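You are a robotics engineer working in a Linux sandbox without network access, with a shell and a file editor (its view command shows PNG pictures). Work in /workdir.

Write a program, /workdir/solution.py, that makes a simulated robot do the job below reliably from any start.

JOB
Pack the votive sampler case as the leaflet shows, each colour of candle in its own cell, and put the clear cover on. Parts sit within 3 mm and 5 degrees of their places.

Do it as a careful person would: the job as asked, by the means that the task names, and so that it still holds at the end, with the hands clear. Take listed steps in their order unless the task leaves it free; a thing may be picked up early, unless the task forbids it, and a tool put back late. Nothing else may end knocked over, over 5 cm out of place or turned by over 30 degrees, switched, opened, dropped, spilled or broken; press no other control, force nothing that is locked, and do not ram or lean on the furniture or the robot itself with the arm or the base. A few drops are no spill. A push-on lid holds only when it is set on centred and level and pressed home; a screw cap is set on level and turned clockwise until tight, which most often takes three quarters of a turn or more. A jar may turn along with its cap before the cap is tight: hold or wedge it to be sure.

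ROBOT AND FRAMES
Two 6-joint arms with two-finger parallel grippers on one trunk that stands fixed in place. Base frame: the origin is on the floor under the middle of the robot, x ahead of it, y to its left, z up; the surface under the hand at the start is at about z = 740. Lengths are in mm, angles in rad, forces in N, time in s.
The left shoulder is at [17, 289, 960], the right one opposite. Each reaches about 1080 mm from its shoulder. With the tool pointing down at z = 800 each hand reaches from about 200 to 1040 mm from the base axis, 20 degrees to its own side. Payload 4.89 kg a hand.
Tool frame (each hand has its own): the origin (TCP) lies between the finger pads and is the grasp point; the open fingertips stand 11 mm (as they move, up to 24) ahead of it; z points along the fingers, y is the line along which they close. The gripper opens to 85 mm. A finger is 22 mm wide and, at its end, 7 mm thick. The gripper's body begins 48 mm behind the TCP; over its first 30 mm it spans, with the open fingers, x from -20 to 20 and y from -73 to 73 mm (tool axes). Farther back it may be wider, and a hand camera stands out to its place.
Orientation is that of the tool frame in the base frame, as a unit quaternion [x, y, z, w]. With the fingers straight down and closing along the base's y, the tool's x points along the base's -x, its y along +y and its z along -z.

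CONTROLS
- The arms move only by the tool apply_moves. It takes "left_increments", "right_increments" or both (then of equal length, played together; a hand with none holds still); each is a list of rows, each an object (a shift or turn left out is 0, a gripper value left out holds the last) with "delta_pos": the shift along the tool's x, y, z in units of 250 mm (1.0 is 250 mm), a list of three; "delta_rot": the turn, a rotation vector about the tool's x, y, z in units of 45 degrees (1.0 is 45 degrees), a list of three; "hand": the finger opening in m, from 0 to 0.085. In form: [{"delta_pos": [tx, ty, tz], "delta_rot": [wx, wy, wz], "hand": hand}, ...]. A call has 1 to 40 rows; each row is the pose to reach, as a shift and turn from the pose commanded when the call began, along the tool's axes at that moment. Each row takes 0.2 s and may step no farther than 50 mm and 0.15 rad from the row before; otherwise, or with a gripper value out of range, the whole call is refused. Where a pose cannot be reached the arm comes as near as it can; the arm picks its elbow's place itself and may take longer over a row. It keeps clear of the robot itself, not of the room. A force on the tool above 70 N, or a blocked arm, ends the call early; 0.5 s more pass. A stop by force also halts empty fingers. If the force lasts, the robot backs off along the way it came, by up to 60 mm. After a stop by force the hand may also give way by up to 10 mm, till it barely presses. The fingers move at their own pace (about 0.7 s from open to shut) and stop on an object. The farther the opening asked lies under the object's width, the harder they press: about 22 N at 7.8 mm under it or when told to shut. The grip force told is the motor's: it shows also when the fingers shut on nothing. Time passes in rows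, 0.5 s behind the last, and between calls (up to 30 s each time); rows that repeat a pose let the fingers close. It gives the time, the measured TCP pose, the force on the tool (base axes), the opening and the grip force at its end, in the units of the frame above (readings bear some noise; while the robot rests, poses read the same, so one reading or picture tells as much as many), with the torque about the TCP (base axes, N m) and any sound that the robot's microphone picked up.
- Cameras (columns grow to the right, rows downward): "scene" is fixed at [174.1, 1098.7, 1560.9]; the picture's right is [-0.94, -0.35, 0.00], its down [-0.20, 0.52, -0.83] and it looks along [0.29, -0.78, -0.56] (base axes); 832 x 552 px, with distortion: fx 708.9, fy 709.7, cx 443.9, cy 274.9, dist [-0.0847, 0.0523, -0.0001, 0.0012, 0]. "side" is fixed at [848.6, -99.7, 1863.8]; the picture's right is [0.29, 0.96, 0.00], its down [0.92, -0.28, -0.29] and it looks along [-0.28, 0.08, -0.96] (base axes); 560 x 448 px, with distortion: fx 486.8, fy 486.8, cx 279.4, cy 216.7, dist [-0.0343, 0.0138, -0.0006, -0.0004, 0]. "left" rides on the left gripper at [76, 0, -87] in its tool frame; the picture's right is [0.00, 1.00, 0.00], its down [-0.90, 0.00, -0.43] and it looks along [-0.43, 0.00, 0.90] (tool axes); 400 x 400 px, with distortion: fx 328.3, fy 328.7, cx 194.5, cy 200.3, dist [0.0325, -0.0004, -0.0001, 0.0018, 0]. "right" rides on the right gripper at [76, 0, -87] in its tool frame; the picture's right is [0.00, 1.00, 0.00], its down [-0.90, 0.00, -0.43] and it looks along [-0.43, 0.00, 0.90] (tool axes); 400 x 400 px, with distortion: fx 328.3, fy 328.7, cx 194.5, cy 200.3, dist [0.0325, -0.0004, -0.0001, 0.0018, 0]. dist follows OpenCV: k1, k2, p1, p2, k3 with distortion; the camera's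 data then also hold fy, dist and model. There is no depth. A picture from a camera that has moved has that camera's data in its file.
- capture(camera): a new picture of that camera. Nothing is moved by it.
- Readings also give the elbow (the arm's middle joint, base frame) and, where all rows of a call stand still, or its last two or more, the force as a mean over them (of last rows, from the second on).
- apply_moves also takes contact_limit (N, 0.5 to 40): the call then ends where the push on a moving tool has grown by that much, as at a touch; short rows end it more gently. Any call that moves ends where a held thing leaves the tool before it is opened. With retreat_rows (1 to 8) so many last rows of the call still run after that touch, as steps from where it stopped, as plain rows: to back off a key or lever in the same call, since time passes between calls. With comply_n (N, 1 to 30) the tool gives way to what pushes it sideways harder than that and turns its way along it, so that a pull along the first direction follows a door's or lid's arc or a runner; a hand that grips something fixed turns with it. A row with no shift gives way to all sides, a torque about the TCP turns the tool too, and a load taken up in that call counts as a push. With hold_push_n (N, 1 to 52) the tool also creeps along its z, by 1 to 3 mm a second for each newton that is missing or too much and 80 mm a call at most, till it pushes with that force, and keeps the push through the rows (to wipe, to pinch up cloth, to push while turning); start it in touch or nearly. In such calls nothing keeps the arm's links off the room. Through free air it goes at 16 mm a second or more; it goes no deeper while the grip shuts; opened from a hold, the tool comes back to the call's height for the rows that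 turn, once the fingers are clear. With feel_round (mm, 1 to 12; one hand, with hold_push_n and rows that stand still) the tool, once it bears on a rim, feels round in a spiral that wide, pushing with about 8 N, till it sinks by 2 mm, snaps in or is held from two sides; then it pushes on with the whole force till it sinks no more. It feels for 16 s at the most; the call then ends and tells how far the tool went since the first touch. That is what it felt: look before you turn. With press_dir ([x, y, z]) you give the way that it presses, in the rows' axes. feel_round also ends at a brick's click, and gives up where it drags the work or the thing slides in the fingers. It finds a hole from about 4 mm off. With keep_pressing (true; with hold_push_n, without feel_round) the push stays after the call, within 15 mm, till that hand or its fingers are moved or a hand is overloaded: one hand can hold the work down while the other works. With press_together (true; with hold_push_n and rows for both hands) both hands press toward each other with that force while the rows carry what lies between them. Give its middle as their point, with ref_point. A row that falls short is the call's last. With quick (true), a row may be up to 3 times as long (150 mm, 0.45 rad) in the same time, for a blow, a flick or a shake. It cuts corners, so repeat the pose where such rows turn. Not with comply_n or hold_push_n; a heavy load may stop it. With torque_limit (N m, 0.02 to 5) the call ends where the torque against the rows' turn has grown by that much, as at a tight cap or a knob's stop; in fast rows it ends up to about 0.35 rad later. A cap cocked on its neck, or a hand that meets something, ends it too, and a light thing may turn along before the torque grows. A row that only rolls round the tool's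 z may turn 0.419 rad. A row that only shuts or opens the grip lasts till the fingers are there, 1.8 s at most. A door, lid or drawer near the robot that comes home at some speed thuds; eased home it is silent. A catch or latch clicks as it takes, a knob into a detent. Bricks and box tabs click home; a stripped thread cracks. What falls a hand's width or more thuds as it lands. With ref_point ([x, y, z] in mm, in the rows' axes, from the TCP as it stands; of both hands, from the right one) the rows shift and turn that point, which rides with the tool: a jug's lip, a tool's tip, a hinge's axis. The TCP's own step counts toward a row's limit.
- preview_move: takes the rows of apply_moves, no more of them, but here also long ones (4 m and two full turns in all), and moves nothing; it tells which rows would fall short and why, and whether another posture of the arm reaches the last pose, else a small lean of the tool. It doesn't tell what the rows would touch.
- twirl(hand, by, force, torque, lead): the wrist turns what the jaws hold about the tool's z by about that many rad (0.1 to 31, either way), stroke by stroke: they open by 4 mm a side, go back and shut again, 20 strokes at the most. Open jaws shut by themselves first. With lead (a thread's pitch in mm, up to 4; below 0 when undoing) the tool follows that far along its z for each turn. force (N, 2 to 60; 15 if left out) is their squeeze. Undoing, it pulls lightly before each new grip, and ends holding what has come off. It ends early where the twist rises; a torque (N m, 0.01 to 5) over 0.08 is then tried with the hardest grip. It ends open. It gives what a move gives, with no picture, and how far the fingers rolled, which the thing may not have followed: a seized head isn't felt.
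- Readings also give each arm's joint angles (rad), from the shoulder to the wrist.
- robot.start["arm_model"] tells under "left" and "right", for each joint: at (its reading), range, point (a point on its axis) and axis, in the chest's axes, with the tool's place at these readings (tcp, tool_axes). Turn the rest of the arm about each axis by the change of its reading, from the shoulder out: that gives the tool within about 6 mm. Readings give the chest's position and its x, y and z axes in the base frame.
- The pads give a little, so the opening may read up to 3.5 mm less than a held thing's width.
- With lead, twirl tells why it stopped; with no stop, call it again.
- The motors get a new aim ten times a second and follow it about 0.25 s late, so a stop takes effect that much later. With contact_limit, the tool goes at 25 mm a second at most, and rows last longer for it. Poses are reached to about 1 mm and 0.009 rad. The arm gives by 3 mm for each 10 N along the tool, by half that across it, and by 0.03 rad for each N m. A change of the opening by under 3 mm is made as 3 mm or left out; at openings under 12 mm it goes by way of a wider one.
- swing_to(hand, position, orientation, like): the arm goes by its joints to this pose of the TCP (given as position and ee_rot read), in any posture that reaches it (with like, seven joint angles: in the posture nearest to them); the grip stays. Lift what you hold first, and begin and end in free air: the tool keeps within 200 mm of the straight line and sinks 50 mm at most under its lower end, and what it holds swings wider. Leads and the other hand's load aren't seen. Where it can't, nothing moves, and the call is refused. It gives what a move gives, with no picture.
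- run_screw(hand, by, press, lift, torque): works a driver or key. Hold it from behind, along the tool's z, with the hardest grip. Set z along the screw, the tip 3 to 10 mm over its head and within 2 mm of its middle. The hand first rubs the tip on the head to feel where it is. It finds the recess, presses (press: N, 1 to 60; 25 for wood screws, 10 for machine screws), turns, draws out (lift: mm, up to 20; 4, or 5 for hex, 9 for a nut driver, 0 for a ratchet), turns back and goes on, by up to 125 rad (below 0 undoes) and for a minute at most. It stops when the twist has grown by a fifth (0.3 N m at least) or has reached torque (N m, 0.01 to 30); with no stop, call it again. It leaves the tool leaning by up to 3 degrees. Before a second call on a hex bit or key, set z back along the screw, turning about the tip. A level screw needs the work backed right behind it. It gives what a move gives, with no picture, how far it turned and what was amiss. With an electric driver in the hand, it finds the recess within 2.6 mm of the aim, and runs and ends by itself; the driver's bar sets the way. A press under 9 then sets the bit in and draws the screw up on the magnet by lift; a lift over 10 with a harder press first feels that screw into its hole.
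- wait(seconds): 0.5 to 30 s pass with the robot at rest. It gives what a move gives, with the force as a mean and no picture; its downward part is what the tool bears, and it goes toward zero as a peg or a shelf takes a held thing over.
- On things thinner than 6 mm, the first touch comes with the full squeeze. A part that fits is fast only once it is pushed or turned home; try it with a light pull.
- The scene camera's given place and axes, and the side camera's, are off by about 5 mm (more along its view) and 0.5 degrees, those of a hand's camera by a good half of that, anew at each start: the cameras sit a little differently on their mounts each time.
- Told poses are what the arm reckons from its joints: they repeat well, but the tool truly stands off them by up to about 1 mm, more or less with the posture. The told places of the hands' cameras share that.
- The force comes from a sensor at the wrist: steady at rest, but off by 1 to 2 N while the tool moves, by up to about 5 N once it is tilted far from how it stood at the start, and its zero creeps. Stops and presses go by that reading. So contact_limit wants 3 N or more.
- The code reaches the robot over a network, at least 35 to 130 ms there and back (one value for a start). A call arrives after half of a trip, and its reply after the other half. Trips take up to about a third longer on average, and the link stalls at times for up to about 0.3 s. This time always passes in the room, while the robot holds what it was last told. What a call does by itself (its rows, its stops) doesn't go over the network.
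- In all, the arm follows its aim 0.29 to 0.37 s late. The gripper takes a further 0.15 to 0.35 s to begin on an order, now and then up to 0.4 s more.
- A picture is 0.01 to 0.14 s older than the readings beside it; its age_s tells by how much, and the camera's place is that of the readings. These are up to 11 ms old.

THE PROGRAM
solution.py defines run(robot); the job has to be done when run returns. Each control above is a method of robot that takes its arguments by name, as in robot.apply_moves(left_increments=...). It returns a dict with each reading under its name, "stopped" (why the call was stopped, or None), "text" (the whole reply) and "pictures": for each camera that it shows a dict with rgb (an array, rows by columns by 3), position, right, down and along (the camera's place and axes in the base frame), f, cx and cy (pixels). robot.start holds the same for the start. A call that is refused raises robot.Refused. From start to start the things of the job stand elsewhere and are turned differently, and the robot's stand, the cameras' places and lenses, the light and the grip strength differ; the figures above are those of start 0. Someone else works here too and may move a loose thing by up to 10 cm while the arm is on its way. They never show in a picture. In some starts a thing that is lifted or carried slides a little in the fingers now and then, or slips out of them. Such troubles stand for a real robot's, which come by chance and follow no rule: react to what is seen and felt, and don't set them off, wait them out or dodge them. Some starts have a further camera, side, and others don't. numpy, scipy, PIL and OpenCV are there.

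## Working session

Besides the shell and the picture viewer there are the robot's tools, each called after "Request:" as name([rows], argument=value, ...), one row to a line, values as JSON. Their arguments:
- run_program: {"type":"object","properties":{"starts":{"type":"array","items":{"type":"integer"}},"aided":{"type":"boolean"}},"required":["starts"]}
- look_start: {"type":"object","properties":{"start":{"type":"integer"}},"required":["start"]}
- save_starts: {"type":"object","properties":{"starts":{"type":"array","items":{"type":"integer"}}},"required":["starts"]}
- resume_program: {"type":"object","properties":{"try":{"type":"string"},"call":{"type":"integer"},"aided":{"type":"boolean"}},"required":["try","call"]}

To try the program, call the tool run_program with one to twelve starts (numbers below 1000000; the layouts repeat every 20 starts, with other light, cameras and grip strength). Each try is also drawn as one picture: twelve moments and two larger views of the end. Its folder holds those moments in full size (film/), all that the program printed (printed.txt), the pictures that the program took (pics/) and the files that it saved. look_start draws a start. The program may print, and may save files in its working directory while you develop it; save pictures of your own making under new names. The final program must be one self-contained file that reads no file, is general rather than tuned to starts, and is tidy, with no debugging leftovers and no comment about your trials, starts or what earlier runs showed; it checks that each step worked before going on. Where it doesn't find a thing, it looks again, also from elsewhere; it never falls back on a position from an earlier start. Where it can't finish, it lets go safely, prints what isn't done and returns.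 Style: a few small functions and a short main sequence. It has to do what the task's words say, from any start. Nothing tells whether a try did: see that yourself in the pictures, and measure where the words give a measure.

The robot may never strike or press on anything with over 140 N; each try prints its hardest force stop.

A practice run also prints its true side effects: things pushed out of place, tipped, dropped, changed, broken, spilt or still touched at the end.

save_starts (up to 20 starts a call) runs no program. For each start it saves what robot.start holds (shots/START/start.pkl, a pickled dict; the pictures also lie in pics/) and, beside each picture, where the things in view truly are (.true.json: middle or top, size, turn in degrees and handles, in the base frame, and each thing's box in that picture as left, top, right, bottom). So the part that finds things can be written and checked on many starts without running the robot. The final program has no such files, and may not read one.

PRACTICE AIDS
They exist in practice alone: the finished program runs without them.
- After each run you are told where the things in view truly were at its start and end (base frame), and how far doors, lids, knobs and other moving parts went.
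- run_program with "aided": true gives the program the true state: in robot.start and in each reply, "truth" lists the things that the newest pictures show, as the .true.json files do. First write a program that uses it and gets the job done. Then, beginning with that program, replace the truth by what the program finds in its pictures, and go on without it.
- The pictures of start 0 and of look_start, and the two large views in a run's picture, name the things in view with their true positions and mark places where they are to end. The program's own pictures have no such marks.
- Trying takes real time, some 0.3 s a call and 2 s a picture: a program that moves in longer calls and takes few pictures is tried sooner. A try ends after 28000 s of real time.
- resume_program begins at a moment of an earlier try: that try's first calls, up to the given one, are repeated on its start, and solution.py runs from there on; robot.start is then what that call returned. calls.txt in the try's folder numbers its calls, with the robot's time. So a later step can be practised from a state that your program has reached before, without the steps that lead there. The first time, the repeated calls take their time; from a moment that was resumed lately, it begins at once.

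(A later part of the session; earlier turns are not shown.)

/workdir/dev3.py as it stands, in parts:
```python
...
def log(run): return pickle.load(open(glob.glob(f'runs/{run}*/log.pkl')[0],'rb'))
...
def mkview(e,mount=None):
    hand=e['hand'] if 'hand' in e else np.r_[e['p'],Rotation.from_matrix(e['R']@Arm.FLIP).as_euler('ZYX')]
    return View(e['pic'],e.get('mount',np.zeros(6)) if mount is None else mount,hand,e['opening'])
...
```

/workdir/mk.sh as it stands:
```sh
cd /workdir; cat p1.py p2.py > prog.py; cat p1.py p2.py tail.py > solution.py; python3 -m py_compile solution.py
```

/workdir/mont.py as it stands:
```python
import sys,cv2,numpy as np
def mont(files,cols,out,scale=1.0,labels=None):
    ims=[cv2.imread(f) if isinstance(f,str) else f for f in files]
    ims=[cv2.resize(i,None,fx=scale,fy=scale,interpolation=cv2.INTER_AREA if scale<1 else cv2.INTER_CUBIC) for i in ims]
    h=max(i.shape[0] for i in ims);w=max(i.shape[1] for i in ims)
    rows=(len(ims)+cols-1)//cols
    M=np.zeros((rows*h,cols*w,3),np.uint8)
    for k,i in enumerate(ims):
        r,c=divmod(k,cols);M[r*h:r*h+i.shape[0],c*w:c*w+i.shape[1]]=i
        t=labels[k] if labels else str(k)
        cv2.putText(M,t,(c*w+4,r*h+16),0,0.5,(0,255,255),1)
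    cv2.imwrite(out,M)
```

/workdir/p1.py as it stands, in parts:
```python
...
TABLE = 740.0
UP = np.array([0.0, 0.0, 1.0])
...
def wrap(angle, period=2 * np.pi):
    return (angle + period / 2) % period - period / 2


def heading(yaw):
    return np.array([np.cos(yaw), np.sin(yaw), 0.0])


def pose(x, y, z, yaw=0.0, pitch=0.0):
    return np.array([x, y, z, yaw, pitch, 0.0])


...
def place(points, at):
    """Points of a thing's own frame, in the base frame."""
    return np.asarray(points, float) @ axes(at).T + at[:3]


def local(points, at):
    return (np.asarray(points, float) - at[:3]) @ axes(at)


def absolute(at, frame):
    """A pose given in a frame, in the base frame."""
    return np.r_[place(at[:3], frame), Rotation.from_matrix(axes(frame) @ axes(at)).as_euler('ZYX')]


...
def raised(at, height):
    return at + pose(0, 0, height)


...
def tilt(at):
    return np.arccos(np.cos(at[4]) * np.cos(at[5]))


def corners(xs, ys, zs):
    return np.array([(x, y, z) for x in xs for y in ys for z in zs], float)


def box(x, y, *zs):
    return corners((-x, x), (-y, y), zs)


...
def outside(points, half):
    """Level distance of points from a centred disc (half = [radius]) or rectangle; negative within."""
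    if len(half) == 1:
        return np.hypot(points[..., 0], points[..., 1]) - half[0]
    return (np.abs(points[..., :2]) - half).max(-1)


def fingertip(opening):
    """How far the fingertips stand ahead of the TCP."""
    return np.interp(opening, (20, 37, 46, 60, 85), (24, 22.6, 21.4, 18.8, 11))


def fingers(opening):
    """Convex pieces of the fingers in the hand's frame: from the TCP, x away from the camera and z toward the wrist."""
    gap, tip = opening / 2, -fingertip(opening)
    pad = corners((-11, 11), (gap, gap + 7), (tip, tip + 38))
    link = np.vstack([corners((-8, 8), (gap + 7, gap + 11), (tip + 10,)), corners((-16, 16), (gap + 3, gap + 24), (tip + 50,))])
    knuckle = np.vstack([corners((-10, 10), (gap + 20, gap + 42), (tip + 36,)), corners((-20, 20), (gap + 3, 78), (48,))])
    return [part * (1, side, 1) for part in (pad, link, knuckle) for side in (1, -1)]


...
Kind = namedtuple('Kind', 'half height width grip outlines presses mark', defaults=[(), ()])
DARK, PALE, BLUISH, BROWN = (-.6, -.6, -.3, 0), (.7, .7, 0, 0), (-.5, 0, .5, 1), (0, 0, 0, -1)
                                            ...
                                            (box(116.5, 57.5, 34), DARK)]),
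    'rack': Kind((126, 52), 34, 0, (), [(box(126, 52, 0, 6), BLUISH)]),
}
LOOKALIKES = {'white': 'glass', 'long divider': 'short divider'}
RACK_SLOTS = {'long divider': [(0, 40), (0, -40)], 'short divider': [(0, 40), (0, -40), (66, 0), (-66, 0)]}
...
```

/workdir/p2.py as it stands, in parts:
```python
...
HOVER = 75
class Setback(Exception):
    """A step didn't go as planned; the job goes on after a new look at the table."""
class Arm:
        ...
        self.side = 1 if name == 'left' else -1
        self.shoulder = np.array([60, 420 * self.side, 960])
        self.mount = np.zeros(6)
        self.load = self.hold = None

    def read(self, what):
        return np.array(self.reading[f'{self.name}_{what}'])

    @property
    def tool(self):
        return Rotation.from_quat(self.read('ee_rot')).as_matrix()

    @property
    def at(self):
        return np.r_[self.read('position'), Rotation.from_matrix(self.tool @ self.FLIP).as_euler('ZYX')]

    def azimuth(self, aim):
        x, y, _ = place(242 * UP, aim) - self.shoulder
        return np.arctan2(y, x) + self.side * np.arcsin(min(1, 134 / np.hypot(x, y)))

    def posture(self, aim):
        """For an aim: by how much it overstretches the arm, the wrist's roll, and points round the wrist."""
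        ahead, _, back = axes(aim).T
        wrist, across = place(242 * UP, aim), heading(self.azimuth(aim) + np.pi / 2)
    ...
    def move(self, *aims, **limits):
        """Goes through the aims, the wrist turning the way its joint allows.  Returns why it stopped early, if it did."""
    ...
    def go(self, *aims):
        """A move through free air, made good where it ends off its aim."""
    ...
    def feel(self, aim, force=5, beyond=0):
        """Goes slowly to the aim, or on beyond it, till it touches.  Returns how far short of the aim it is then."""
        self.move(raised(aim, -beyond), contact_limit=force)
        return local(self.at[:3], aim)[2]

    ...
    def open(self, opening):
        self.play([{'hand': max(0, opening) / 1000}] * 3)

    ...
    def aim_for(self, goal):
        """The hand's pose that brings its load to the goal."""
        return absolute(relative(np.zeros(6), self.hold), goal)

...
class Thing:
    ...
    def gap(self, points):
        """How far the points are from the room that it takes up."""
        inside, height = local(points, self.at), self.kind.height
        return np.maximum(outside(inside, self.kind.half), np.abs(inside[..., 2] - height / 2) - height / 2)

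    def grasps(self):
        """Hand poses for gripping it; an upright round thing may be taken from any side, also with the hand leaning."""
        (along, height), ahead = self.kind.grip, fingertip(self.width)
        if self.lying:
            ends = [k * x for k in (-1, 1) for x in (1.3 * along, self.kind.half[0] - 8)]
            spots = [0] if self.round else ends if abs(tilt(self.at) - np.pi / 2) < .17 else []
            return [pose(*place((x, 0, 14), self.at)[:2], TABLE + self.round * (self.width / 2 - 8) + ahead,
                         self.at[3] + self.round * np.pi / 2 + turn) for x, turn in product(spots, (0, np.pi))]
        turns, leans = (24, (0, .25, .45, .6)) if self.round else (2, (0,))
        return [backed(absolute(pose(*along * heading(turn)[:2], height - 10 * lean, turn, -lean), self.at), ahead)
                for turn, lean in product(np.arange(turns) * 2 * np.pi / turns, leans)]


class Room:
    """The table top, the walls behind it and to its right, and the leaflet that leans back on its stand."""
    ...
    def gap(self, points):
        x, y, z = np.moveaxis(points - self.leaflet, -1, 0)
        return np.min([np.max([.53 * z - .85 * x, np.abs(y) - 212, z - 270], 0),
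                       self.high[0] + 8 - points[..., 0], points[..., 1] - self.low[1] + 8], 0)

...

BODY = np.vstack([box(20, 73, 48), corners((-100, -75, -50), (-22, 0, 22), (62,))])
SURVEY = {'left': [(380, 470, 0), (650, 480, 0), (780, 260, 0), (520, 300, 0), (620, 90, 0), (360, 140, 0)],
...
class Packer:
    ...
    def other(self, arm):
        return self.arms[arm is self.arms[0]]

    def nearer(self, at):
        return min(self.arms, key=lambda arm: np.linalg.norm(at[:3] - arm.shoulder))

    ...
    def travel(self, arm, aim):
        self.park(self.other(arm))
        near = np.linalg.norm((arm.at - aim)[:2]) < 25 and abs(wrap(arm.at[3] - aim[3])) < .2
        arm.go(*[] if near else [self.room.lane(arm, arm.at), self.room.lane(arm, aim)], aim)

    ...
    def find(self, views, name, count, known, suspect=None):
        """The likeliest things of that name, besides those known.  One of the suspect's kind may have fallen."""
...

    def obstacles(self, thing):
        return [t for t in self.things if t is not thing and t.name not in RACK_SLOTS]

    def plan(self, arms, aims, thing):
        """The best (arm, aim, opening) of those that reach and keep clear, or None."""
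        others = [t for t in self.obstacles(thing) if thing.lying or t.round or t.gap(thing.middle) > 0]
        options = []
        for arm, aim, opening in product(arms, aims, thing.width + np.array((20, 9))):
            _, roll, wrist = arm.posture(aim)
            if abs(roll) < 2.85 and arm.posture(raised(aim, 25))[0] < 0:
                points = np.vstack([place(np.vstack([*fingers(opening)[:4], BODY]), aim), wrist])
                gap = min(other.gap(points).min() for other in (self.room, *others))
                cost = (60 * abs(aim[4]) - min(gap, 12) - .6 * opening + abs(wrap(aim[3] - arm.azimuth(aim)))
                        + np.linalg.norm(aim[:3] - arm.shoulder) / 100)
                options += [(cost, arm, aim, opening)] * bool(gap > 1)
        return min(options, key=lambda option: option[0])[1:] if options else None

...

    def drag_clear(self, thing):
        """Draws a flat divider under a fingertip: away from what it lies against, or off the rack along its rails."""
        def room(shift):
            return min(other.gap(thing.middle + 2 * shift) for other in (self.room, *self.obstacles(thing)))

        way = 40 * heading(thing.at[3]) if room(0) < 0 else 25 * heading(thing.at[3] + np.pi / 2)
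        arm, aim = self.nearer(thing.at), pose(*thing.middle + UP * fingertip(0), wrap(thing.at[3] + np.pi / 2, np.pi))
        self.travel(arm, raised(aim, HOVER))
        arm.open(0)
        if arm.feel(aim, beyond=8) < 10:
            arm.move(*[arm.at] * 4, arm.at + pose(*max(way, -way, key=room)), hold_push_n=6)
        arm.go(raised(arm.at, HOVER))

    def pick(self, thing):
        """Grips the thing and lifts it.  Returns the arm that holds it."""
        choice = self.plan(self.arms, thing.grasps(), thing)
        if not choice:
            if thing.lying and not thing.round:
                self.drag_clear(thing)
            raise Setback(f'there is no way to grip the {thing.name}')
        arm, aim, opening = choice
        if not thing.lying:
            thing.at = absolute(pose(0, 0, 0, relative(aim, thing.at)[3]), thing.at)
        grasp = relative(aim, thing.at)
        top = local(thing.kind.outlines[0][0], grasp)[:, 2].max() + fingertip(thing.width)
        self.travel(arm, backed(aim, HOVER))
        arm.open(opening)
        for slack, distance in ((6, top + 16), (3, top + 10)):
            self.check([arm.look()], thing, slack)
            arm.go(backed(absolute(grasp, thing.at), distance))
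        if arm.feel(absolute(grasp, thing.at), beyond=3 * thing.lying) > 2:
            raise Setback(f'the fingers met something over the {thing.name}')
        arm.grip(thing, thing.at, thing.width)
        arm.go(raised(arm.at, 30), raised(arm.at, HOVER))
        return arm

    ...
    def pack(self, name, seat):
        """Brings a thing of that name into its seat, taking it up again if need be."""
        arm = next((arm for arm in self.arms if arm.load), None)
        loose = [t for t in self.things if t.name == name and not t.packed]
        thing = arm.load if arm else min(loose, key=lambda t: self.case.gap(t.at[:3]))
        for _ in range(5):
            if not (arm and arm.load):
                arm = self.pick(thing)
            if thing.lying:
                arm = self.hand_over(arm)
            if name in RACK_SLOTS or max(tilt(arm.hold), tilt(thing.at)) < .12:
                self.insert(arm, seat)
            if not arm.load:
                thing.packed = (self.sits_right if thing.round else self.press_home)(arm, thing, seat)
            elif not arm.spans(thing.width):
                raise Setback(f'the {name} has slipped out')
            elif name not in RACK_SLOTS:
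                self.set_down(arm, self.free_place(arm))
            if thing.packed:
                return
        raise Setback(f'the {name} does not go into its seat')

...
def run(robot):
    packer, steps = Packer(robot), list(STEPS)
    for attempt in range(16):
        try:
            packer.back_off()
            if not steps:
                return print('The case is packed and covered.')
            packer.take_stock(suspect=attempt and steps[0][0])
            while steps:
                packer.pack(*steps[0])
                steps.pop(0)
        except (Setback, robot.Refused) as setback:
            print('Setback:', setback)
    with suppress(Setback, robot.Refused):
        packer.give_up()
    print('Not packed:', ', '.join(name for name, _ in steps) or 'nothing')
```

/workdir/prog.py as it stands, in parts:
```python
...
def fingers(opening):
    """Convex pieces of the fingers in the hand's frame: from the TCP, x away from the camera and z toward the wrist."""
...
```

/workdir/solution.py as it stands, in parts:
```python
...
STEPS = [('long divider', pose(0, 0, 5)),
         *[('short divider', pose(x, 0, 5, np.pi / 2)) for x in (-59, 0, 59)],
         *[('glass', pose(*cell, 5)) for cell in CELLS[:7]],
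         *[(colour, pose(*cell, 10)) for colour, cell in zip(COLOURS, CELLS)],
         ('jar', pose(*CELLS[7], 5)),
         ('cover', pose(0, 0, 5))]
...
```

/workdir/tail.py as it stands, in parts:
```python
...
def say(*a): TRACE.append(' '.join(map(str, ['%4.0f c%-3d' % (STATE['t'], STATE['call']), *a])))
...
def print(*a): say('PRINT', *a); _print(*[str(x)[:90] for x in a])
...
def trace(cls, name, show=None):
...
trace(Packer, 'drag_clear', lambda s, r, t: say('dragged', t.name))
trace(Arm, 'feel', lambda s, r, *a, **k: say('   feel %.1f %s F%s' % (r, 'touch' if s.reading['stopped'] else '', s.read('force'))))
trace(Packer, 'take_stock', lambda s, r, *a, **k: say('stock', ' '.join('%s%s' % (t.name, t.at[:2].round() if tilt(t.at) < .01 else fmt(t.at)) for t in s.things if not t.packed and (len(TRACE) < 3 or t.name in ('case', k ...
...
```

View /workdir/v/a.png

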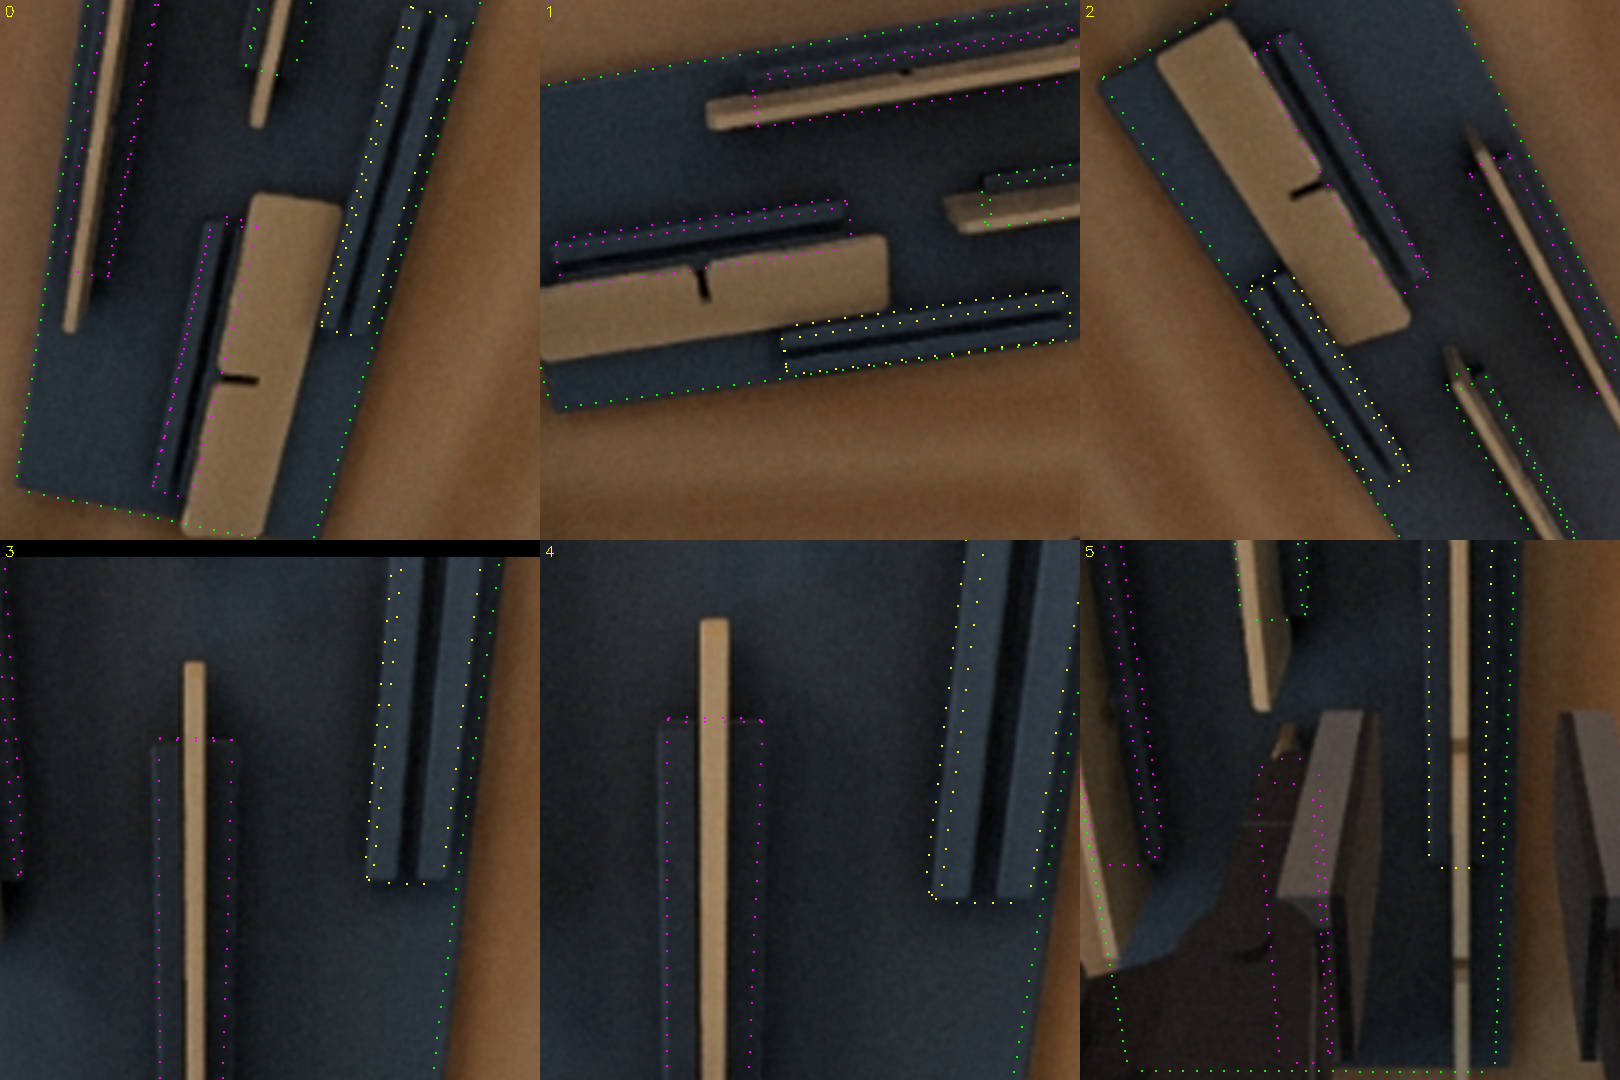

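```bash
cd /workdir; cp p1.py p1_v3.py; cp p2.py p2_v3.py; python3 - <<'E'
p=open('p1.py').read()
p=p.replace("""    'rack': Kind((126, 52), 34, 0, (), [(box(126, 52, 0, 6), BLUISH)]),
""","""    'rack': Kind((126, 52), 6, 0, (), [(box(126, 52, 0, 6), BLUISH)]),
    'rail': Kind((45, 7.5), 9, 0, (), []),
""")
p=p.replace("pad = corners((-11, 11), (gap, gap + 7), (tip, tip + 38))","pad = corners((-11, 0, 11), (gap, gap + 7), (tip, tip + 38))")
open('p1.py','w').write(p)
p=open('p2.py').read()
old=p[p.index("        if self.lying:\n            ends ="):p.index("        turns, leans = ")]
p=p.replace(old,"""        if self.flat:
            face = absolute(np.array([0, 0, 14, 0, 0, -np.copysign(np.pi / 2, self.at[5])]), self.at)
            spots = np.linspace(1.3 * abs(along), self.kind.half[0] - 8, 3)
            return [absolute(pose(x, 0, ahead, turn), face) for x, turn in product((*spots, *-spots), (0, np.pi))]
        if self.lying:
            return [pose(*place(14 * UP, self.at)[:2], TABLE + self.width / 2 - 8 + ahead, self.at[3] + turn)
                    for turn in (np.pi / 2, -np.pi / 2)]
""")
p=p.replace("""    @property
    def width(self):
        return self.kind.height if self.lying and not self.round else self.kind.width
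""","""    @property
    def flat(self):
        return self.lying and self.name in RACK_SLOTS

    @property
    def width(self):
        return self.kind.height if self.flat else self.kind.width
""")
p=p.replace("""    def obstacles(self, thing):
        return [t for t in self.things if t is not thing and t.name not in RACK_SLOTS]
""","""    @property
    def rack(self):
        return next(thing for thing in self.things if thing.name == 'rack')

    def obstacles(self, thing):
        rails = [Thing('rail', absolute(pose(x, y, 6), self.rack.at)) for x, y in RACK_SLOTS['short divider']]
        return [t for t in self.things if t is not thing and (thing.lying or t.name not in RACK_SLOTS)] + rails * thing.lying
""")
p=p.replace("options += [(cost, arm, aim, opening)] * bool(gap > 1)","options += [(cost, arm, aim, opening)] * bool(gap > 1 and points[:, 2].min() > TABLE)")
old=p[p.index("    def drag_clear(self, thing):"):p.index("    def pick(self, thing):")]
p=p.replace(old,'''    def touch(self, point, yaw):
        """Sets shut fingers down on that point.  Returns the arm."""
        aim = pose(*point + UP * fingertip(0), yaw)
        arm = self.nearer(aim)
        aim[3] = arm.azimuth(aim) + wrap(yaw - arm.azimuth(aim), np.pi)
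        self.travel(arm, raised(aim, HOVER))
        arm.open(0)
        if arm.feel(aim, beyond=8) > 12:
            raise Setback('the fingers met something')
        return arm

    def push_out(self, thing):
        """Pushes a divider that lies on the rack along the lane between two rails, till its other end juts out."""
        rack, length = self.rack, thing.kind.half[0]
        x, y, _ = local(thing.middle, rack.at)
        arm = self.touch(place((x - np.sign(x) * (length + 17), np.sign(y) * 20, 6), rack.at), rack.at[3])
        way = np.sign(x) * (max(rack.kind.half[0] + 25 - abs(x) - length, 15) + 6) * heading(rack.at[3])
        arm.go(raised(arm.at, 2))
        arm.move(arm.at + pose(*way), contact_limit=4)
        arm.go(raised(arm.at, HOVER))

    def drag_clear(self, thing):
        """Draws a flat divider under a fingertip away from what it lies against."""
        def room(shift):
            return min(other.gap(thing.middle + 2 * shift) for other in (self.room, *self.obstacles(thing)))

        arm, way = self.touch(thing.middle, thing.at[3] + np.pi / 2), 25 * heading(thing.at[3] + np.pi / 2)
        arm.move(*[arm.at] * 4, arm.at + pose(*max(way, -way, key=room)), hold_push_n=6)
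        arm.go(raised(arm.at, HOVER))

''')
p=p.replace("""            if thing.lying and not thing.round:
                self.drag_clear(thing)
""","""            if thing.flat:
                (self.push_out if outside(local(thing.middle, self.rack.at), (126, 40)) < 0 else self.drag_clear)(thing)
""")
p=p.replace("beyond=3 * thing.lying) > 2:","beyond=4 * thing.lying) > 2:")
p=p.replace("min(loose, key=lambda t: self.case.gap(t.at[:3]))","min(loose, key=lambda t: self.case.gap(t.at[:3]) + 1000 * t.lying)")
open('p2.py','w').write(p)
t=open('tail.py').read()
t=t.replace("trace(Arm, 'feel'","trace(Packer, 'push_out', lambda s, r, t: say('pushed', t.name))\ntrace(Arm, 'feel'")
open('tail.py','w').write(t)
E
cat > drop2.py <<'E'

# ======== recovery practice: lets a divider fall over the rack again and again
import random
def practice(robot):
    rng = random.Random(float(robot.start['left_position'][0]) + float(robot.start['pictures']['left']['rgb'].mean()))
    left = [TIMES]
    _pack, _insert = Packer.pack, Packer.insert
    def pack(self, name, seat):
        if name == WHAT and left[0] >= 0:
            down = [t for t in self.things if t.name == name and tilt(t.at) > .2]
            if down and FIRST: self.things = [t for t in self.things if t.name != name or tilt(t.at) > .2 or t.packed]
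            _pack(self, name, seat); left[0] = -1
    def insert(self, arm, seat):
        if left[0] > 0:
            left[0] -= 1
            thing = arm.load
            if left[0] < TIMES - 1:
                if arm.name == 'right':
                    x, y = 0, 0
                goal = absolute(pose(rng.choice(XS) + rng.uniform(-25, 25), rng.uniform(-35, 35), rng.uniform(75, 110), rng.uniform(-.15, .15) * rng.choice((1, 1, 4))), self.rack.at)
                goal[3] = arm.azimuth(goal) + wrap(goal[3] - arm.azimuth(goal), np.pi)
                self.travel(arm, arm.aim_for(goal))
            else:
                arm.go(absolute(pose(rng.uniform(-8, 8), rng.uniform(-12, 12), rng.uniform(-10, 0), rng.uniform(-.1, .1), rng.uniform(-.1, .1)), arm.at))
            arm.open(thing.width + 25); arm.load = None; arm.go(raised(arm.at, 60))
            raise Setback('practice drop of the ' + thing.name)
        _insert(self, arm, seat)
    Packer.pack, Packer.insert = pack, insert
_run2 = run
def run(robot):
    practice(robot); _run2(robot)
E
sh mk.sh; grep -n "lying" p2.py
```

```text
203:    def lying(self):
208:        return self.lying and self.name in RACK_SLOTS
226:        if self.lying:
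379:        return [t for t in self.things if t is not thing and (thing.lying or t.name not in RACK_SLOTS)] + rails * thing.lying
383:        others = [t for t in self.obstacles(thing) if thing.lying or t.round or t.gap(thing.middle) > 0]
440:        if not thing.lying:
449:        if arm.feel(absolute(grasp, thing.at), beyond=4 * thing.lying) > 2:
552:        thing = arm.load if arm else min(loose, key=lambda t: self.case.gap(t.at[:3]) + 1000 * t.lying)
556:            if thing.lying:
```

```bash
cd /workdir; python3 - <<'E'
p=open('p2.py').read()
old=p[p.index("    def obstacles(self, thing):"):p.index("    def plan(self")]
p=p.replace(old,'''    def obstacles(self, thing):
        """What the fingers have to keep clear of; dividers and rails count only where they reach down to a lying thing."""
        others = [t for t in self.things if t is not thing]
        if thing.lying:
            return others + [Thing('rail', absolute(pose(x, y, 6), self.rack.at)) for x, y in RACK_SLOTS['short divider']]
        return [t for t in others if t.name not in RACK_SLOTS]

''')
open('p2.py','w').write(p)
E
cat > res.py <<'E'

# ======== resumed practice: only the short dividers
STEPS[:] = [s for s in STEPS if s[0] != 'long divider']
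_pk, _ts = Packer.pack, Packer.take_stock
Packer.pack = lambda self, name, seat: _pk(self, name, seat) if name == 'short divider' else None
Packer.take_stock = lambda self, suspect: _ts(self, suspect='short divider')
E
sh mk.sh; cat res.py >> solution.py; sed -n 118,128p runs/024_start66/calls.txt | cut -c1-200;  sed -n 118,124p runs/024_start60/calls.txt | cut -c1-200
```

```text
118 202.2 s apply_moves
119 202.3 s capture
120 203.7 s apply_moves
121 205.8 s apply_moves
122 207.6 s apply_moves
123 208.8 s apply_moves
124 210.6 s apply_moves
125 212.1 s apply_moves
126 216.0 s apply_moves
127 218.6 s apply_moves
128 220.3 s apply_moves
118 202.5 s apply_moves
119 204.4 s apply_moves
120 206.2 s apply_moves
121 207.6 s apply_moves
122 209.3 s apply_moves
123 210.9 s apply_moves
124 212.2 s apply_moves
```

Request:
resume_program(try="024_start66", call=124, aided=true)

```text
start 66: the program ran to its end; ended at 990 s after 438 calls; force stops 0; side effects: none; picture: runs/025_start66/film.png
truly, at the start (base frame, mm): sampler case middle [707.0, 1.0, 757.0], turned -90.0 degrees; long divider middle [865.0, 285.0, 760.0], turned -86.0 degrees; short divider middle [820.0, 348.0, 760.0], turned -86.0 degrees; short divider middle [829.0, 216.0, 760.0], turned -86.0 degrees; short divider middle [785.0, 279.0, 760.0], turned -86.0 degrees; votive glass middle [537.0, 204.0, 760.0], turned 62.0 degrees; votive candle middle [520.0, -142.0, 767.0], turned -101.0 degrees; votive glass middle [679.0, 189.0, 760.0], turned 80.0 degrees; votive candle middle [847.0, -195.0, 767.0], turned 101.0 degrees; votive glass middle [610.0, 370.0, 760.0], turned -90.0 degrees; votive candle middle [603.0, -83.0, 767.0], turned -84.0 degrees; votive glass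 middle [898.0, 469.0, 760.0], turned -173.0 degrees; votive candle middle [464.0, -309.0, 767.0], turned 100.0 degrees; votive glass middle [678.0, 381.0, 760.0], turned 174.0 degrees; votive candle middle [759.0, -439.0, 767.0], turned -63.0 degrees; votive glass middle [497.0, 32.0, 760.0], turned 112.0 degrees
truly, at the end (base frame, mm): sampler case middle [707.0, 2.0, 757.0], turned -90.0 degrees; long divider middle [707.0, 2.0, 759.0], turned -90.0 degrees; short divider middle [707.0, 1.0, 759.0], turned -180.0 degrees; short divider middle [707.0, -57.0, 759.0], turned 0.0 degrees; short divider middle [707.0, 61.0, 759.0], turned 0.0 degrees; votive glass middle [537.0, 204.0, 760.0], turned 62.0 degrees; votive candle middle [520.0, -142.0, 767.0], turned -101.0 degrees; votive glass middle [679.0, 189.0, 760.0], turned 80.0 degrees; votive candle middle [847.0, -195.0, 767.0], turned 101.0 degrees; votive glass middle [610.0, 370.0, 760.0], turned -90.0 degrees; votive candle middle [603.0, -83.0, 767.0], turned -84.0 degrees; votive glass middle [898.0, 469.0, 760.0], turned -173.0 degrees; votive candle middle [464.0, -309.0, 767.0], turned 100.0 degrees; votive glass middle [678.0, 381.0, 760.0], turned 174.0 degrees; votive candle middle [759.0, -439.0, 767.0], turned -63.0 degrees; votive glass middle [497.0, 32.0, 760.0], turned 112.0 degrees
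Setback: there is no way to grip the short divider
Setback: there is no way to grip the short divider
Setback: there is no way to grip the short divider
The case is packed and covered.
```

Request:
resume_program(try="024_start60", call=122, aided=true)

```text
start 60: the program ran to its end; ended at 883 s after 387 calls; force stops 0; side effects: none; picture: runs/026_start60/film.png
truly, at the start (base frame, mm): sampler case middle [609.0, -27.0, 757.0], turned -90.0 degrees; long divider middle [828.0, 263.0, 760.0], turned -89.0 degrees; short divider middle [787.0, 329.0, 760.0], turned -89.0 degrees; short divider middle [789.0, 197.0, 760.0], turned -89.0 degrees; short divider middle [748.0, 262.0, 760.0], turned -89.0 degrees; votive glass middle [400.0, -43.0, 760.0], turned 168.0 degrees; votive candle middle [617.0, -440.0, 767.0], turned 19.0 degrees; votive glass middle [592.0, 465.0, 760.0], turned 132.0 degrees; votive candle middle [562.0, -333.0, 767.0], turned 179.0 degrees; votive glass middle [481.0, 119.0, 760.0], turned 47.0 degrees; votive candle middle [503.0, -258.0, 767.0], turned -66.0 degrees; votive glass middle [645.0, 296.0, 760.0], turned -180.0 degrees; votive candle middle [465.0, 3.0, 767.0], turned 169.0 degrees; votive glass middle [492.0, 345.0, 760.0], turned 78.0 degrees; votive candle middle [790.0, -323.0, 767.0], turned -145.0 degrees; votive glass middle [967.0, 236.0, 760.0], turned 30.0 degrees
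truly, at the end (base frame, mm): sampler case middle [609.0, -27.0, 757.0], turned -90.0 degrees; long divider middle [609.0, -27.0, 759.0], turned -90.0 degrees; short divider middle [609.0, -27.0, 759.0], turned -180.0 degrees; short divider middle [609.0, -86.0, 759.0], turned -179.0 degrees; short divider middle [609.0, 32.0, 759.0], turned -180.0 degrees; votive glass middle [400.0, -43.0, 760.0], turned 168.0 degrees; votive candle middle [617.0, -440.0, 767.0], turned 19.0 degrees; votive glass middle [592.0, 465.0, 760.0], turned 132.0 degrees; votive candle middle [562.0, -333.0, 767.0], turned 179.0 degrees; votive glass middle [481.0, 119.0, 760.0], turned 47.0 degrees; votive candle middle [503.0, -258.0, 767.0], turned -66.0 degrees; votive glass middle [645.0, 296.0, 760.0], turned -180.0 degrees; votive candle middle [465.0, 3.0, 767.0], turned 169.0 degrees; votive glass middle [492.0, 345.0, 760.0], turned 78.0 degrees; votive candle middle [790.0, -323.0, 767.0], turned -145.0 degrees; votive glass middle [967.0, 236.0, 760.0], turned 30.0 degrees
Setback: the fingers missed the short divider
Setback: the fingers missed the short divider
The case is packed and covered.
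```

```bash
cd /workdir; for r in 025_start66 026_start60; do echo == $r; grep -vE "case \(|ease" runs/$r/trace.txt | cut -c1-210 | awk '/seated/{n++} n>=2 || /resting|stock/'; done
```

```text
== 025_start66
 331 c69     resting? #22 short divider (839.9 216.2 746.0 | 93.2 0.0 0.0) -> (832.9 215.4 757.1 | 94.4 -0.3 108.9) 0.77  err [-0.5 -0.3  0.6] tilt 109
 331 c69  stock case[707.   1.] rack[824. 280.] cover[860. -11.] red[ 520. -142.] orange[ 846. -195.] yellow[603. -83.] green[ 464. -309.] blue[ 759. -439.] purple[ 548. -436.] white[ 532. -322.] glass[497.  32
 518 c177 seated short divider True [0.6 0.3]
 527 c180    feel -0.1 touch F[0.6 0.4 1.6]
 533 c183 pushed short divider
 533 c183 PRINT Setback: there is no way to grip the short divider
 619 c236    resting? #45 short divider (819.9 342.3 746.0 | 94.3 0.0 0.0) -> (824.9 328.8 746.0 | 94.2 0.0 0.0) 0.38 
 632 c243    resting? #48 short divider (853.0 188.0 740.0 | 89.4 0.0 0.0) -> (836.1 186.8 757.1 | 94.0 -0.2 108.7) 0.79  err [-0.1 -0.4  0.6] tilt 109
 632 c243 stock case[707.   1.] short divider(836.1 186.8 757.1 | 94.0 -0.2 108.7)
 645 c247    feel -0.1 touch F[0.4 0.1 1.3]
 650 c250 pushed short divider
 650 c250 PRINT Setback: there is no way to grip the short divider
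 729 c298    resting? #63 short divider (820.4 342.1 746.0 | 94.4 0.0 0.0) -> (830.7 326.5 737.0 | 95.1 -6.2 -14.9) 0.47 
 743 c306    resting? #66 short divider (856.0 173.0 740.0 | 89.4 0.0 0.0) -> (839.6 172.1 756.7 | 94.0 -0.2 107.8) 0.78  err [-0.   0.1  0.4] tilt 107
 743 c306 stock case[707.   1.] short divider(839.6 172.1 756.7 | 94.0 -0.2 107.8)
 756 c309    feel -0.3 touch F[ 0.4 -0.1  1.4]
 761 c312 pushed short divider
 761 c312 PRINT Setback: there is no way to grip the short divider
 842 c362    resting? #81 short divider (871.3 279.7 746.0 | 93.4 0.0 0.0) -> (874.8 270.2 740.7 | -87.2 -5.2 16.7) 0.54 
 856 c370    resting? #84 short divider (856.0 161.0 740.0 | 89.4 0.0 0.0) -> (839.7 157.3 754.9 | 91.0 -6.4 104.5) 0.79  err [ 0.1 -0.3  0.4] tilt 104
 856 c370 stock case[707.   1.] short divider(839.7 157.3 754.9 | 91.0 -6.4 104.5)
 866 c374    #85 short divider (839.5 157.0 754.9 | 90.8 -6.4 104.5) q0.94 d[-0.3 -0.  -0.2 -0.2  0. ] err [0.4 0.  0.4] tilt 104
 868 c376    #86 short divider (838.9 157.1 754.9 | 90.9 -6.4 104.5) q0.95 d[ 0.2 -0.2 -0.5  0.   0. ] err [ 0.3 -0.5  0.4] tilt 104
 872 c379    feel -3.7  F[0.3 0.4 0.3]
 876 c381 picked short divider left (857.5 203.8 850.9 | -88.7 6.1 -14.5) 28.0
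 895 c387    feel -0.2  F[-0.6  0.9 -0.6]
 900 c390 handed over right (496.5 -34.1 945.5 | -146.0 0.1 -45.0) 3.2
 915 c395    #87 short divider (645.7 1.0 908.5 | 0.5 -0.6 0.2) q0.98 d[-0.   0.1 -0.   0.   0. ] err [-0.4 -0.1  2.5] tilt 4
 922 c398    feel 0.3 touch F[-0.1 -1.   1. ]
 927 c401    feel 0.3  F[-0.5 -0.7  0.4]
 927 c402    #88 short divider (708.1 -56.9 789.3 | 0.6 0.0 0.2) q1.00 d[ 0.1  0.  -0.   0.   0. ] err [0.1 0.  0.3] tilt 0
 965 c424    feel 0.1 touch F[ 0.1 -0.5  0.6]
 974 c429    feel -0.4 touch F[ 0.2 -0.3  1.4]
 979 c432    feel -0.9  F[-0.8 -0.8  9.2]
 982 c434 seated short divider True [0.  0.1]
 990 c438 PRINT The case is packed and covered.
 990 c438 END cpu 47
== 026_start60
 336 c73     resting? #22 short divider (782.2 193.1 746.0 | 90.7 0.0 0.0) -> (760.1 192.9 750.1 | 90.3 -0.2 72.9) 0.80  err [0.5 0.9 1.2] tilt 69
 336 c73  stock case[608. -24.] rack[788. 261.] cover[762. -33.] red[ 616. -438.] orange[ 561. -332.] yellow[ 503. -256.] green[465.   4.] blue[ 789. -322.] purple[ 457. -324.] white[ 708. -361.] glass[592. 466
 518 c179 seated short divider True [-0.6 -0.3]
 526 c183    #31 short divider (759.1 192.7 750.1 | 91.1 -0.2 72.9) q0.98 d[-0.2  0.3 -1.   0.8  0. ] err [-0.9 -0.6  1.2] tilt 68
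 528 c185    #32 short divider (759.1 192.6 750.1 | 91.1 -0.2 72.9) q0.94 d[-0.1 -0.   0.1 -0.   0. ] err [-0.8 -0.5  1.2] tilt 68
 532 c188    feel -1.7 touch F[-0.8 -1.   0.7]
 534 c189 PRINT Setback: the fingers missed the short divider
 619 c239    resting? #47 short divider (826.1 260.6 746.0 | 91.3 0.0 0.0) -> (828.7 249.4 741.9 | 90.7 1.4 -25.9) 0.53 
 633 c247    resting? #50 short divider (775.0 191.0 740.0 | 89.4 0.0 0.0) -> (756.6 193.1 750.0 | 89.9 0.0 75.1) 0.81  err [0.9 0.4 1.6] tilt 72
 633 c247 stock case[609. -26.] short divider(756.6 193.1 750.0 | 89.9 0.0 75.1)
 642 c250    #51 short divider (756.4 192.9 750.0 | 90.0 0.0 75.1) q0.92 d[-0.1  0.  -0.2  0.1  0. ] err [-0.9 -0.1  1.6] tilt 72
 643 c252    #52 short divider (756.5 192.6 750.0 | 90.1 0.0 75.1) q0.85 d[-0.3 -0.   0.1  0.1  0. ] err [-0.6  0.   1.6] tilt 72
 648 c255    feel -1.9 touch F[-0.6 -1.   1. ]
 650 c256 PRINT Setback: the fingers missed the short divider
 733 c306    resting? #67 short divider (835.4 272.0 746.0 | 92.4 0.0 0.0) -> (838.6 283.6 741.3 | 94.3 -4.2 -27.6) 0.53 
 750 c316    resting? #70 short divider (778.0 191.0 740.0 | 75.6 0.0 0.0) -> (762.0 195.4 751.8 | 78.0 -2.7 83.4) 0.80  err [0.2 0.6 1.4] tilt 80
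 750 c316 stock case[609. -26.] short divider(762.0 195.4 751.8 | 78.0 -2.7 83.4)
 760 c320    #71 short divider (762.2 195.2 751.8 | 78.0 -2.7 83.4) q0.97 d[-0.2 -0.   0.3 -0.1  0. ] err [-0.1 -0.3  1.4] tilt 80
 763 c323    #72 short divider (762.5 195.1 751.8 | 78.0 -2.7 83.4) q0.96 d[ 0.  -0.   0.3  0.   0. ] err [-0.2  0.   1.4] tilt 80
 768 c326    feel -4.4  F[-0.3 -1.   0.1]
 773 c329 picked short divider left (764.1 144.2 846.4 | -102.4 2.9 6.6) 27.9
 785 c333    feel -0.1  F[ 1.2 -4.9 -2. ]
 792 c337 handed over right (532.5 -9.2 945.4 | 34.5 -0.1 45.1) 3.3
 804 c342    #73 short divider (547.7 -25.0 908.7 | -0.1 0.3 0.1) q0.72 d[1.1 0.9 0.  0.  0. ] err [-0.2  0.9 -1.3] tilt 1
 811 c345    feel -2.1 touch F[-0.6  0.9  0.3]
 818 c349    feel 0.4  F[-0.6  0.4 -1.6]
 818 c350    #74 short divider (609.7 -85.3 789.5 | -0.2 0.3 -0.0) q0.70 d[0.3 0.  0.  0.  0. ] err [ 0.8  0.7 -0.5] tilt 0
 856 c372    feel 0.0 touch F[-0.5  0.6 -0.9]
 865 c377    feel -0.9  F[-3.7 -0.3 10.1]
 872 c381    feel -0.4 touch F[-0.7  0.8  0.4]
 875 c383 seated short divider True [-0.6 -0. ]
 883 c387 PRINT The case is packed and covered.
 883 c387 END cpu 37
```

```bash
cd /workdir; cat > t_r.py <<'E'
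from dev3 import *
l=log('025_start66')
views=[mkview(e) for e in l[:12]]
class R: start={}
P=Packer(R); P.room=Room(views)
known=[]
for name,c in (('case',1),('rack',1),('cover',1)):
    known+=P.find(views,name,c,known)
P.things=known; P.case=known[0]
print([(t.name,t.at) for t in known],P.room.leaflet)
th=Thing('short divider',np.r_[836.1,186.8,757.1,np.radians([94,-.2,108.7])])
arm=P.arms[0]
for aim in th.grasps():
    _,roll,wrist=arm.posture(aim)
    pts=np.vstack([place(np.vstack([*fingers(37)[:4],BODY]),aim),wrist])
    print(aim[:3],np.degrees(aim[3:]),'roll %.2f'%roll,'reach %.0f'%arm.posture(raised(aim,25))[0],{(o.name if hasattr(o,'name') else 'room')+str(i):round(o.gap(pts).min(),1) for i,o in enumerate((P.room,*P.obstacles(th)))},round(pts[:,2].min(),1))
E
OMP_NUM_THREADS=1 python3 t_r.py | sed 's/np.float64//g'
```

```text
[('case', array([707.32,   1.04, 740.  ,   1.57,   0.  ,   0.  ])), ('rack', array([824.21, 280.41, 740.  ,   1.64,   0.  ,   0.  ])), ('cover', array([860.29, -11.  , 740.  ,   1.54,   0.  ,   0.  ]))] [950. -52. 740.]
[854.8  216.72 774.82] [94.  -0.2 18.7] roll 1.71 reach -17 {'room0': (42.6), 'case1': (69.6), 'rack2': (-0.8), 'cover3': (2.8), 'rail4': (26.7), 'rail5': (9.5), 'rail6': (70.6), 'rail7': (4.3)} 745.2
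[854.8  216.72 774.82] [-86.    0.2 -18.7] roll -1.43 reach -17 {'room0': (42.6), 'case1': (69.6), 'rack2': (-0.8), 'cover3': (74.7), 'rail4': (26.7), 'rail5': (9.5), 'rail6': (70.6), 'rail7': (4.3)} 745.2
[854.09 226.89 774.86] [94.  -0.2 18.7] roll 1.70 reach -20 {'room0': (52.8), 'case1': (75.1), 'rack2': (-0.8), 'cover3': (10.8), 'rail4': (26.7), 'rail5': (-0.7), 'rail6': (60.4), 'rail7': (4.3)} 745.2
[854.09 226.89 774.86] [-86.    0.2 -18.7] roll -1.44 reach -20 {'room0': (52.8), 'case1': (75.1), 'rack2': (-0.8), 'cover3': (84.9), 'rail4': (26.7), 'rail5': (-0.7), 'rail6': (60.4), 'rail7': (4.3)} 745.2
[853.38 237.07 774.89] [94.  -0.2 18.7] roll 1.69 reach -23 {'room0': (62.9), 'case1': (81.7), 'rack2': (-0.7), 'cover3': (20.9), 'rail4': (26.7), 'rail5': (-1.6), 'rail6': (50.2), 'rail7': (4.4)} 745.3
[853.38 237.07 774.89] [-86.    0.2 -18.7] roll -1.46 reach -23 {'room0': (62.9), 'case1': (85.3), 'rack2': (-0.7), 'cover3': (95.0), 'rail4': (26.7), 'rail5': (-1.6), 'rail6': (50.2), 'rail7': (4.4)} 745.3
[858.79 159.66 774.62] [94.  -0.2 18.7] roll 1.77 reach 1 {'room0': (34.7), 'case1': (52.0), 'rack2': (-1.0), 'cover3': (-7.1), 'rail4': (62.0), 'rail5': (61.8), 'rail6': (123.8), 'rail7': (4.2)} 745.0
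[858.79 159.66 774.62] [-86.    0.2 -18.7] roll -1.37 reach 1 {'room0': (34.7), 'case1': (52.0), 'rack2': (-1.0), 'cover3': (17.8), 'rail4': (62.0), 'rail5': (61.8), 'rail6': (71.6), 'rail7': (4.2)} 745.0
[859.5  149.48 774.58] [94.  -0.2 18.7] roll 1.78 reach 5 {'room0': (34.0), 'case1': (52.7), 'rack2': (-1.0), 'cover3': (-7.1), 'rail4': (72.2), 'rail5': (68.0), 'rail6': (134.0), 'rail7': (11.0)} 745.0
[859.5  149.48 774.58] [-86.    0.2 -18.7] roll -1.36 reach 5 {'room0': (34.0), 'case1': (52.7), 'rack2': (-1.0), 'cover3': (10.4), 'rail4': (72.2), 'rail5': (68.0), 'rail6': (71.6), 'rail7': (11.0)} 745.0
[860.22 139.31 774.55] [94.  -0.2 18.7] roll 1.79 reach 8 {'room0': (33.4), 'case1': (53.4), 'rack2': (6.1), 'cover3': (-7.1), 'rail4': (82.4), 'rail5': (78.2), 'rail6': (144.2), 'rail7': (21.2)} 744.9
[860.22 139.31 774.55] [-86.    0.2 -18.7] roll -1.35 reach 8 {'room0': (33.4), 'case1': (53.4), 'rack2': (6.1), 'cover3': (3.9), 'rail4': (78.6), 'rail5': (71.4), 'rail6': (71.6), 'rail7': (21.2)} 744.9
```

```bash
cd /workdir; python3 - <<'E'
p=open('p2.py').read()
p=p.replace("bool(gap > 1 and points[:, 2].min() > TABLE)","bool(gap > (3.5 if thing.flat else 1) and points[:, 2].min() > TABLE)")
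p=p.replace("(max(rack.kind.half[0] + 25 - abs(x) - length, 15) + 6)","(max(rack.kind.half[0] + 27 - abs(x) - length, 27) + 6)")
p=p.replace("for attempt in range(16):","for attempt in range(ATTEMPTS):")
p=p.replace("BODY = np.vstack(","ATTEMPTS = 20\nBODY = np.vstack(")
open('p2.py','w').write(p)
E
cat > mkdrop2.sh <<'E'
cd /workdir; sh mk.sh; cat drop2.py >> solution.py; echo "WHAT='$1'; TIMES=$2; XS=$3; FIRST=False; ATTEMPTS=30" >> solution.py; python3 -m py_compile solution.py
E
cat > drop2.py <<'E'

# ======== recovery practice: lets a divider fall over the rack again and again
import random
def practice(robot):
    rng = random.Random(float(robot.start['left_position'][0]) + float(robot.start['pictures']['left']['rgb'].mean()))
    left, count = [TIMES], [0]
    _pack, _insert = Packer.pack, Packer.insert
    def pack(self, name, seat):
        if name == WHAT or (WHAT == 'short divider' and name == 'long divider'):
            _pack(self, name, seat); count[0] += name == WHAT
    def insert(self, arm, seat):
        thing = arm.load
        if left[0] > 0 and thing.name == WHAT and (count[0] == 2 or WHAT != 'short divider'):
            left[0] -= 1
            goal = absolute(pose(rng.choice(XS) + rng.uniform(-25, 25), rng.uniform(-35, 35), rng.uniform(75, 110), rng.uniform(-.15, .15) * rng.choice((1, 1, 4))), self.rack.at)
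            goal[3] = arm.azimuth(goal) + wrap(goal[3] - arm.azimuth(goal), np.pi)
            if arm.posture(arm.aim_for(goal))[0] > 0:
                other = self.other(arm)
                say('out of reach by', arm.posture(arm.aim_for(goal))[0])
            self.travel(arm, arm.aim_for(goal))
            arm.open(thing.width + 25); arm.load = None; arm.go(raised(arm.at, 60))
            raise Setback('practice drop of the ' + thing.name)
        _insert(self, arm, seat)
    Packer.pack, Packer.insert = pack, insert
_run2 = run
def run(robot):
    practice(robot); _run2(robot)
E
sh mkdrop2.sh "short divider" 4 "(-66,0,66)"; python3 - <<'E'
import pickle,numpy as np
w=pickle.load(open('/workdir/worlds.pkl','rb'))
print(type(w), (list(w)[:3] if isinstance(w,dict) else len(w)))
x=w[0]; print(type(x)); print(str(x)[:600])
E
```

```text
<class 'dict'> [0, 1, 2]
<class 'dict'>
{'things': [('case', array([607.  , -28.  , 740.  ,   1.56,   0.  ,   0.  ])), ('rack', array([787.  , 263.  , 740.  ,   1.56,   0.  ,   0.  ])), ('cover', array([763. , -34. , 740. ,   1.5,   0. ,   0. ])), ('red', array([ 619., -439.,  740.,    0.,    0.,    0.])), ('orange', array([ 562., -331.,  740.,    0.,    0.,    0.])), ('yellow', array([ 505., -259.,  740.,    0.,    0.,    0.])), ('green', array([466.,   2., 740.,   0.,   0.,   0.])), ('blue', array([ 793., -322.,  740.,    0.,    0.,    0.])), ('purple', array([ 460., -325.,  740.,    0.,    0.,    0.])), ('white', array([ 709., -3
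```

```bash
cd /workdir; python3 - <<'E'
from prog import *
import pickle
w=pickle.load(open('/workdir/worlds.pkl','rb'))
for s in w:
    T=[Thing(n,a) for n,a in w[s]['things']]
    rack=[t for t in T if t.name=='rack'][0]
    ends=[place([(k*126,y,0) for y in (-20,0,20)],rack.at) for k in (-1,1)]
    print(s,rack.at[:2],round(np.degrees(rack.at[3])),[min((round(t.gap(e).min()),t.name) for t in T if t is not rack and t.name not in RACK_SLOTS) for e in ends])
E
```

```text
0 [787. 263.] 89 [(44, 'cover'), (103, 'glass')]
1 [769. 320.] 89 [(75, 'glass'), (90, 'glass')]
2 [820. 323.] 107 [(63, 'cover'), (100, 'glass')]
3 [823. 335.] 103 [(74, 'cover'), (103, 'glass')]
4 [721. 320.] 89 [(19, 'cover'), (36, 'glass')]
5 [730. 368.] 86 [(27, 'glass'), (137, 'glass')]
6 [823. 284.] 93 [(37, 'case'), (64, 'glass')]
7 [937. 335.] 100 [(77, 'cover'), (123, 'glass')]
8 [709. 278.] 89 [(62, 'cover'), (140, 'glass')]
9 [832. 278.] 89 [(13, 'cover'), (52, 'glass')]
10 [820. 269.] 89 [(21, 'cover'), (29, 'glass')]
11 [721. 212.] 83 [(48, 'cover'), (129, 'glass')]
12 [727. 287.] 89 [(65, 'cover'), (114, 'glass')]
13 [760. 209.] 86 [(42, 'cover'), (94, 'glass')]
14 [859. 305.] 93 [(28, 'cover'), (64, 'glass')]
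15 [691. 299.] 96 [(31, 'cover'), (100, 'glass')]
16 [769. 320.] 89 [(57, 'cover'), (177, 'glass')]
17 [805. 323.] 86 [(36, 'cover'), (54, 'glass')]
18 [865. 347.] 89 [(66, 'cover'), (123, 'glass')]
19 [868. 320.] 89 [(53, 'cover'), (61, 'glass')]
```

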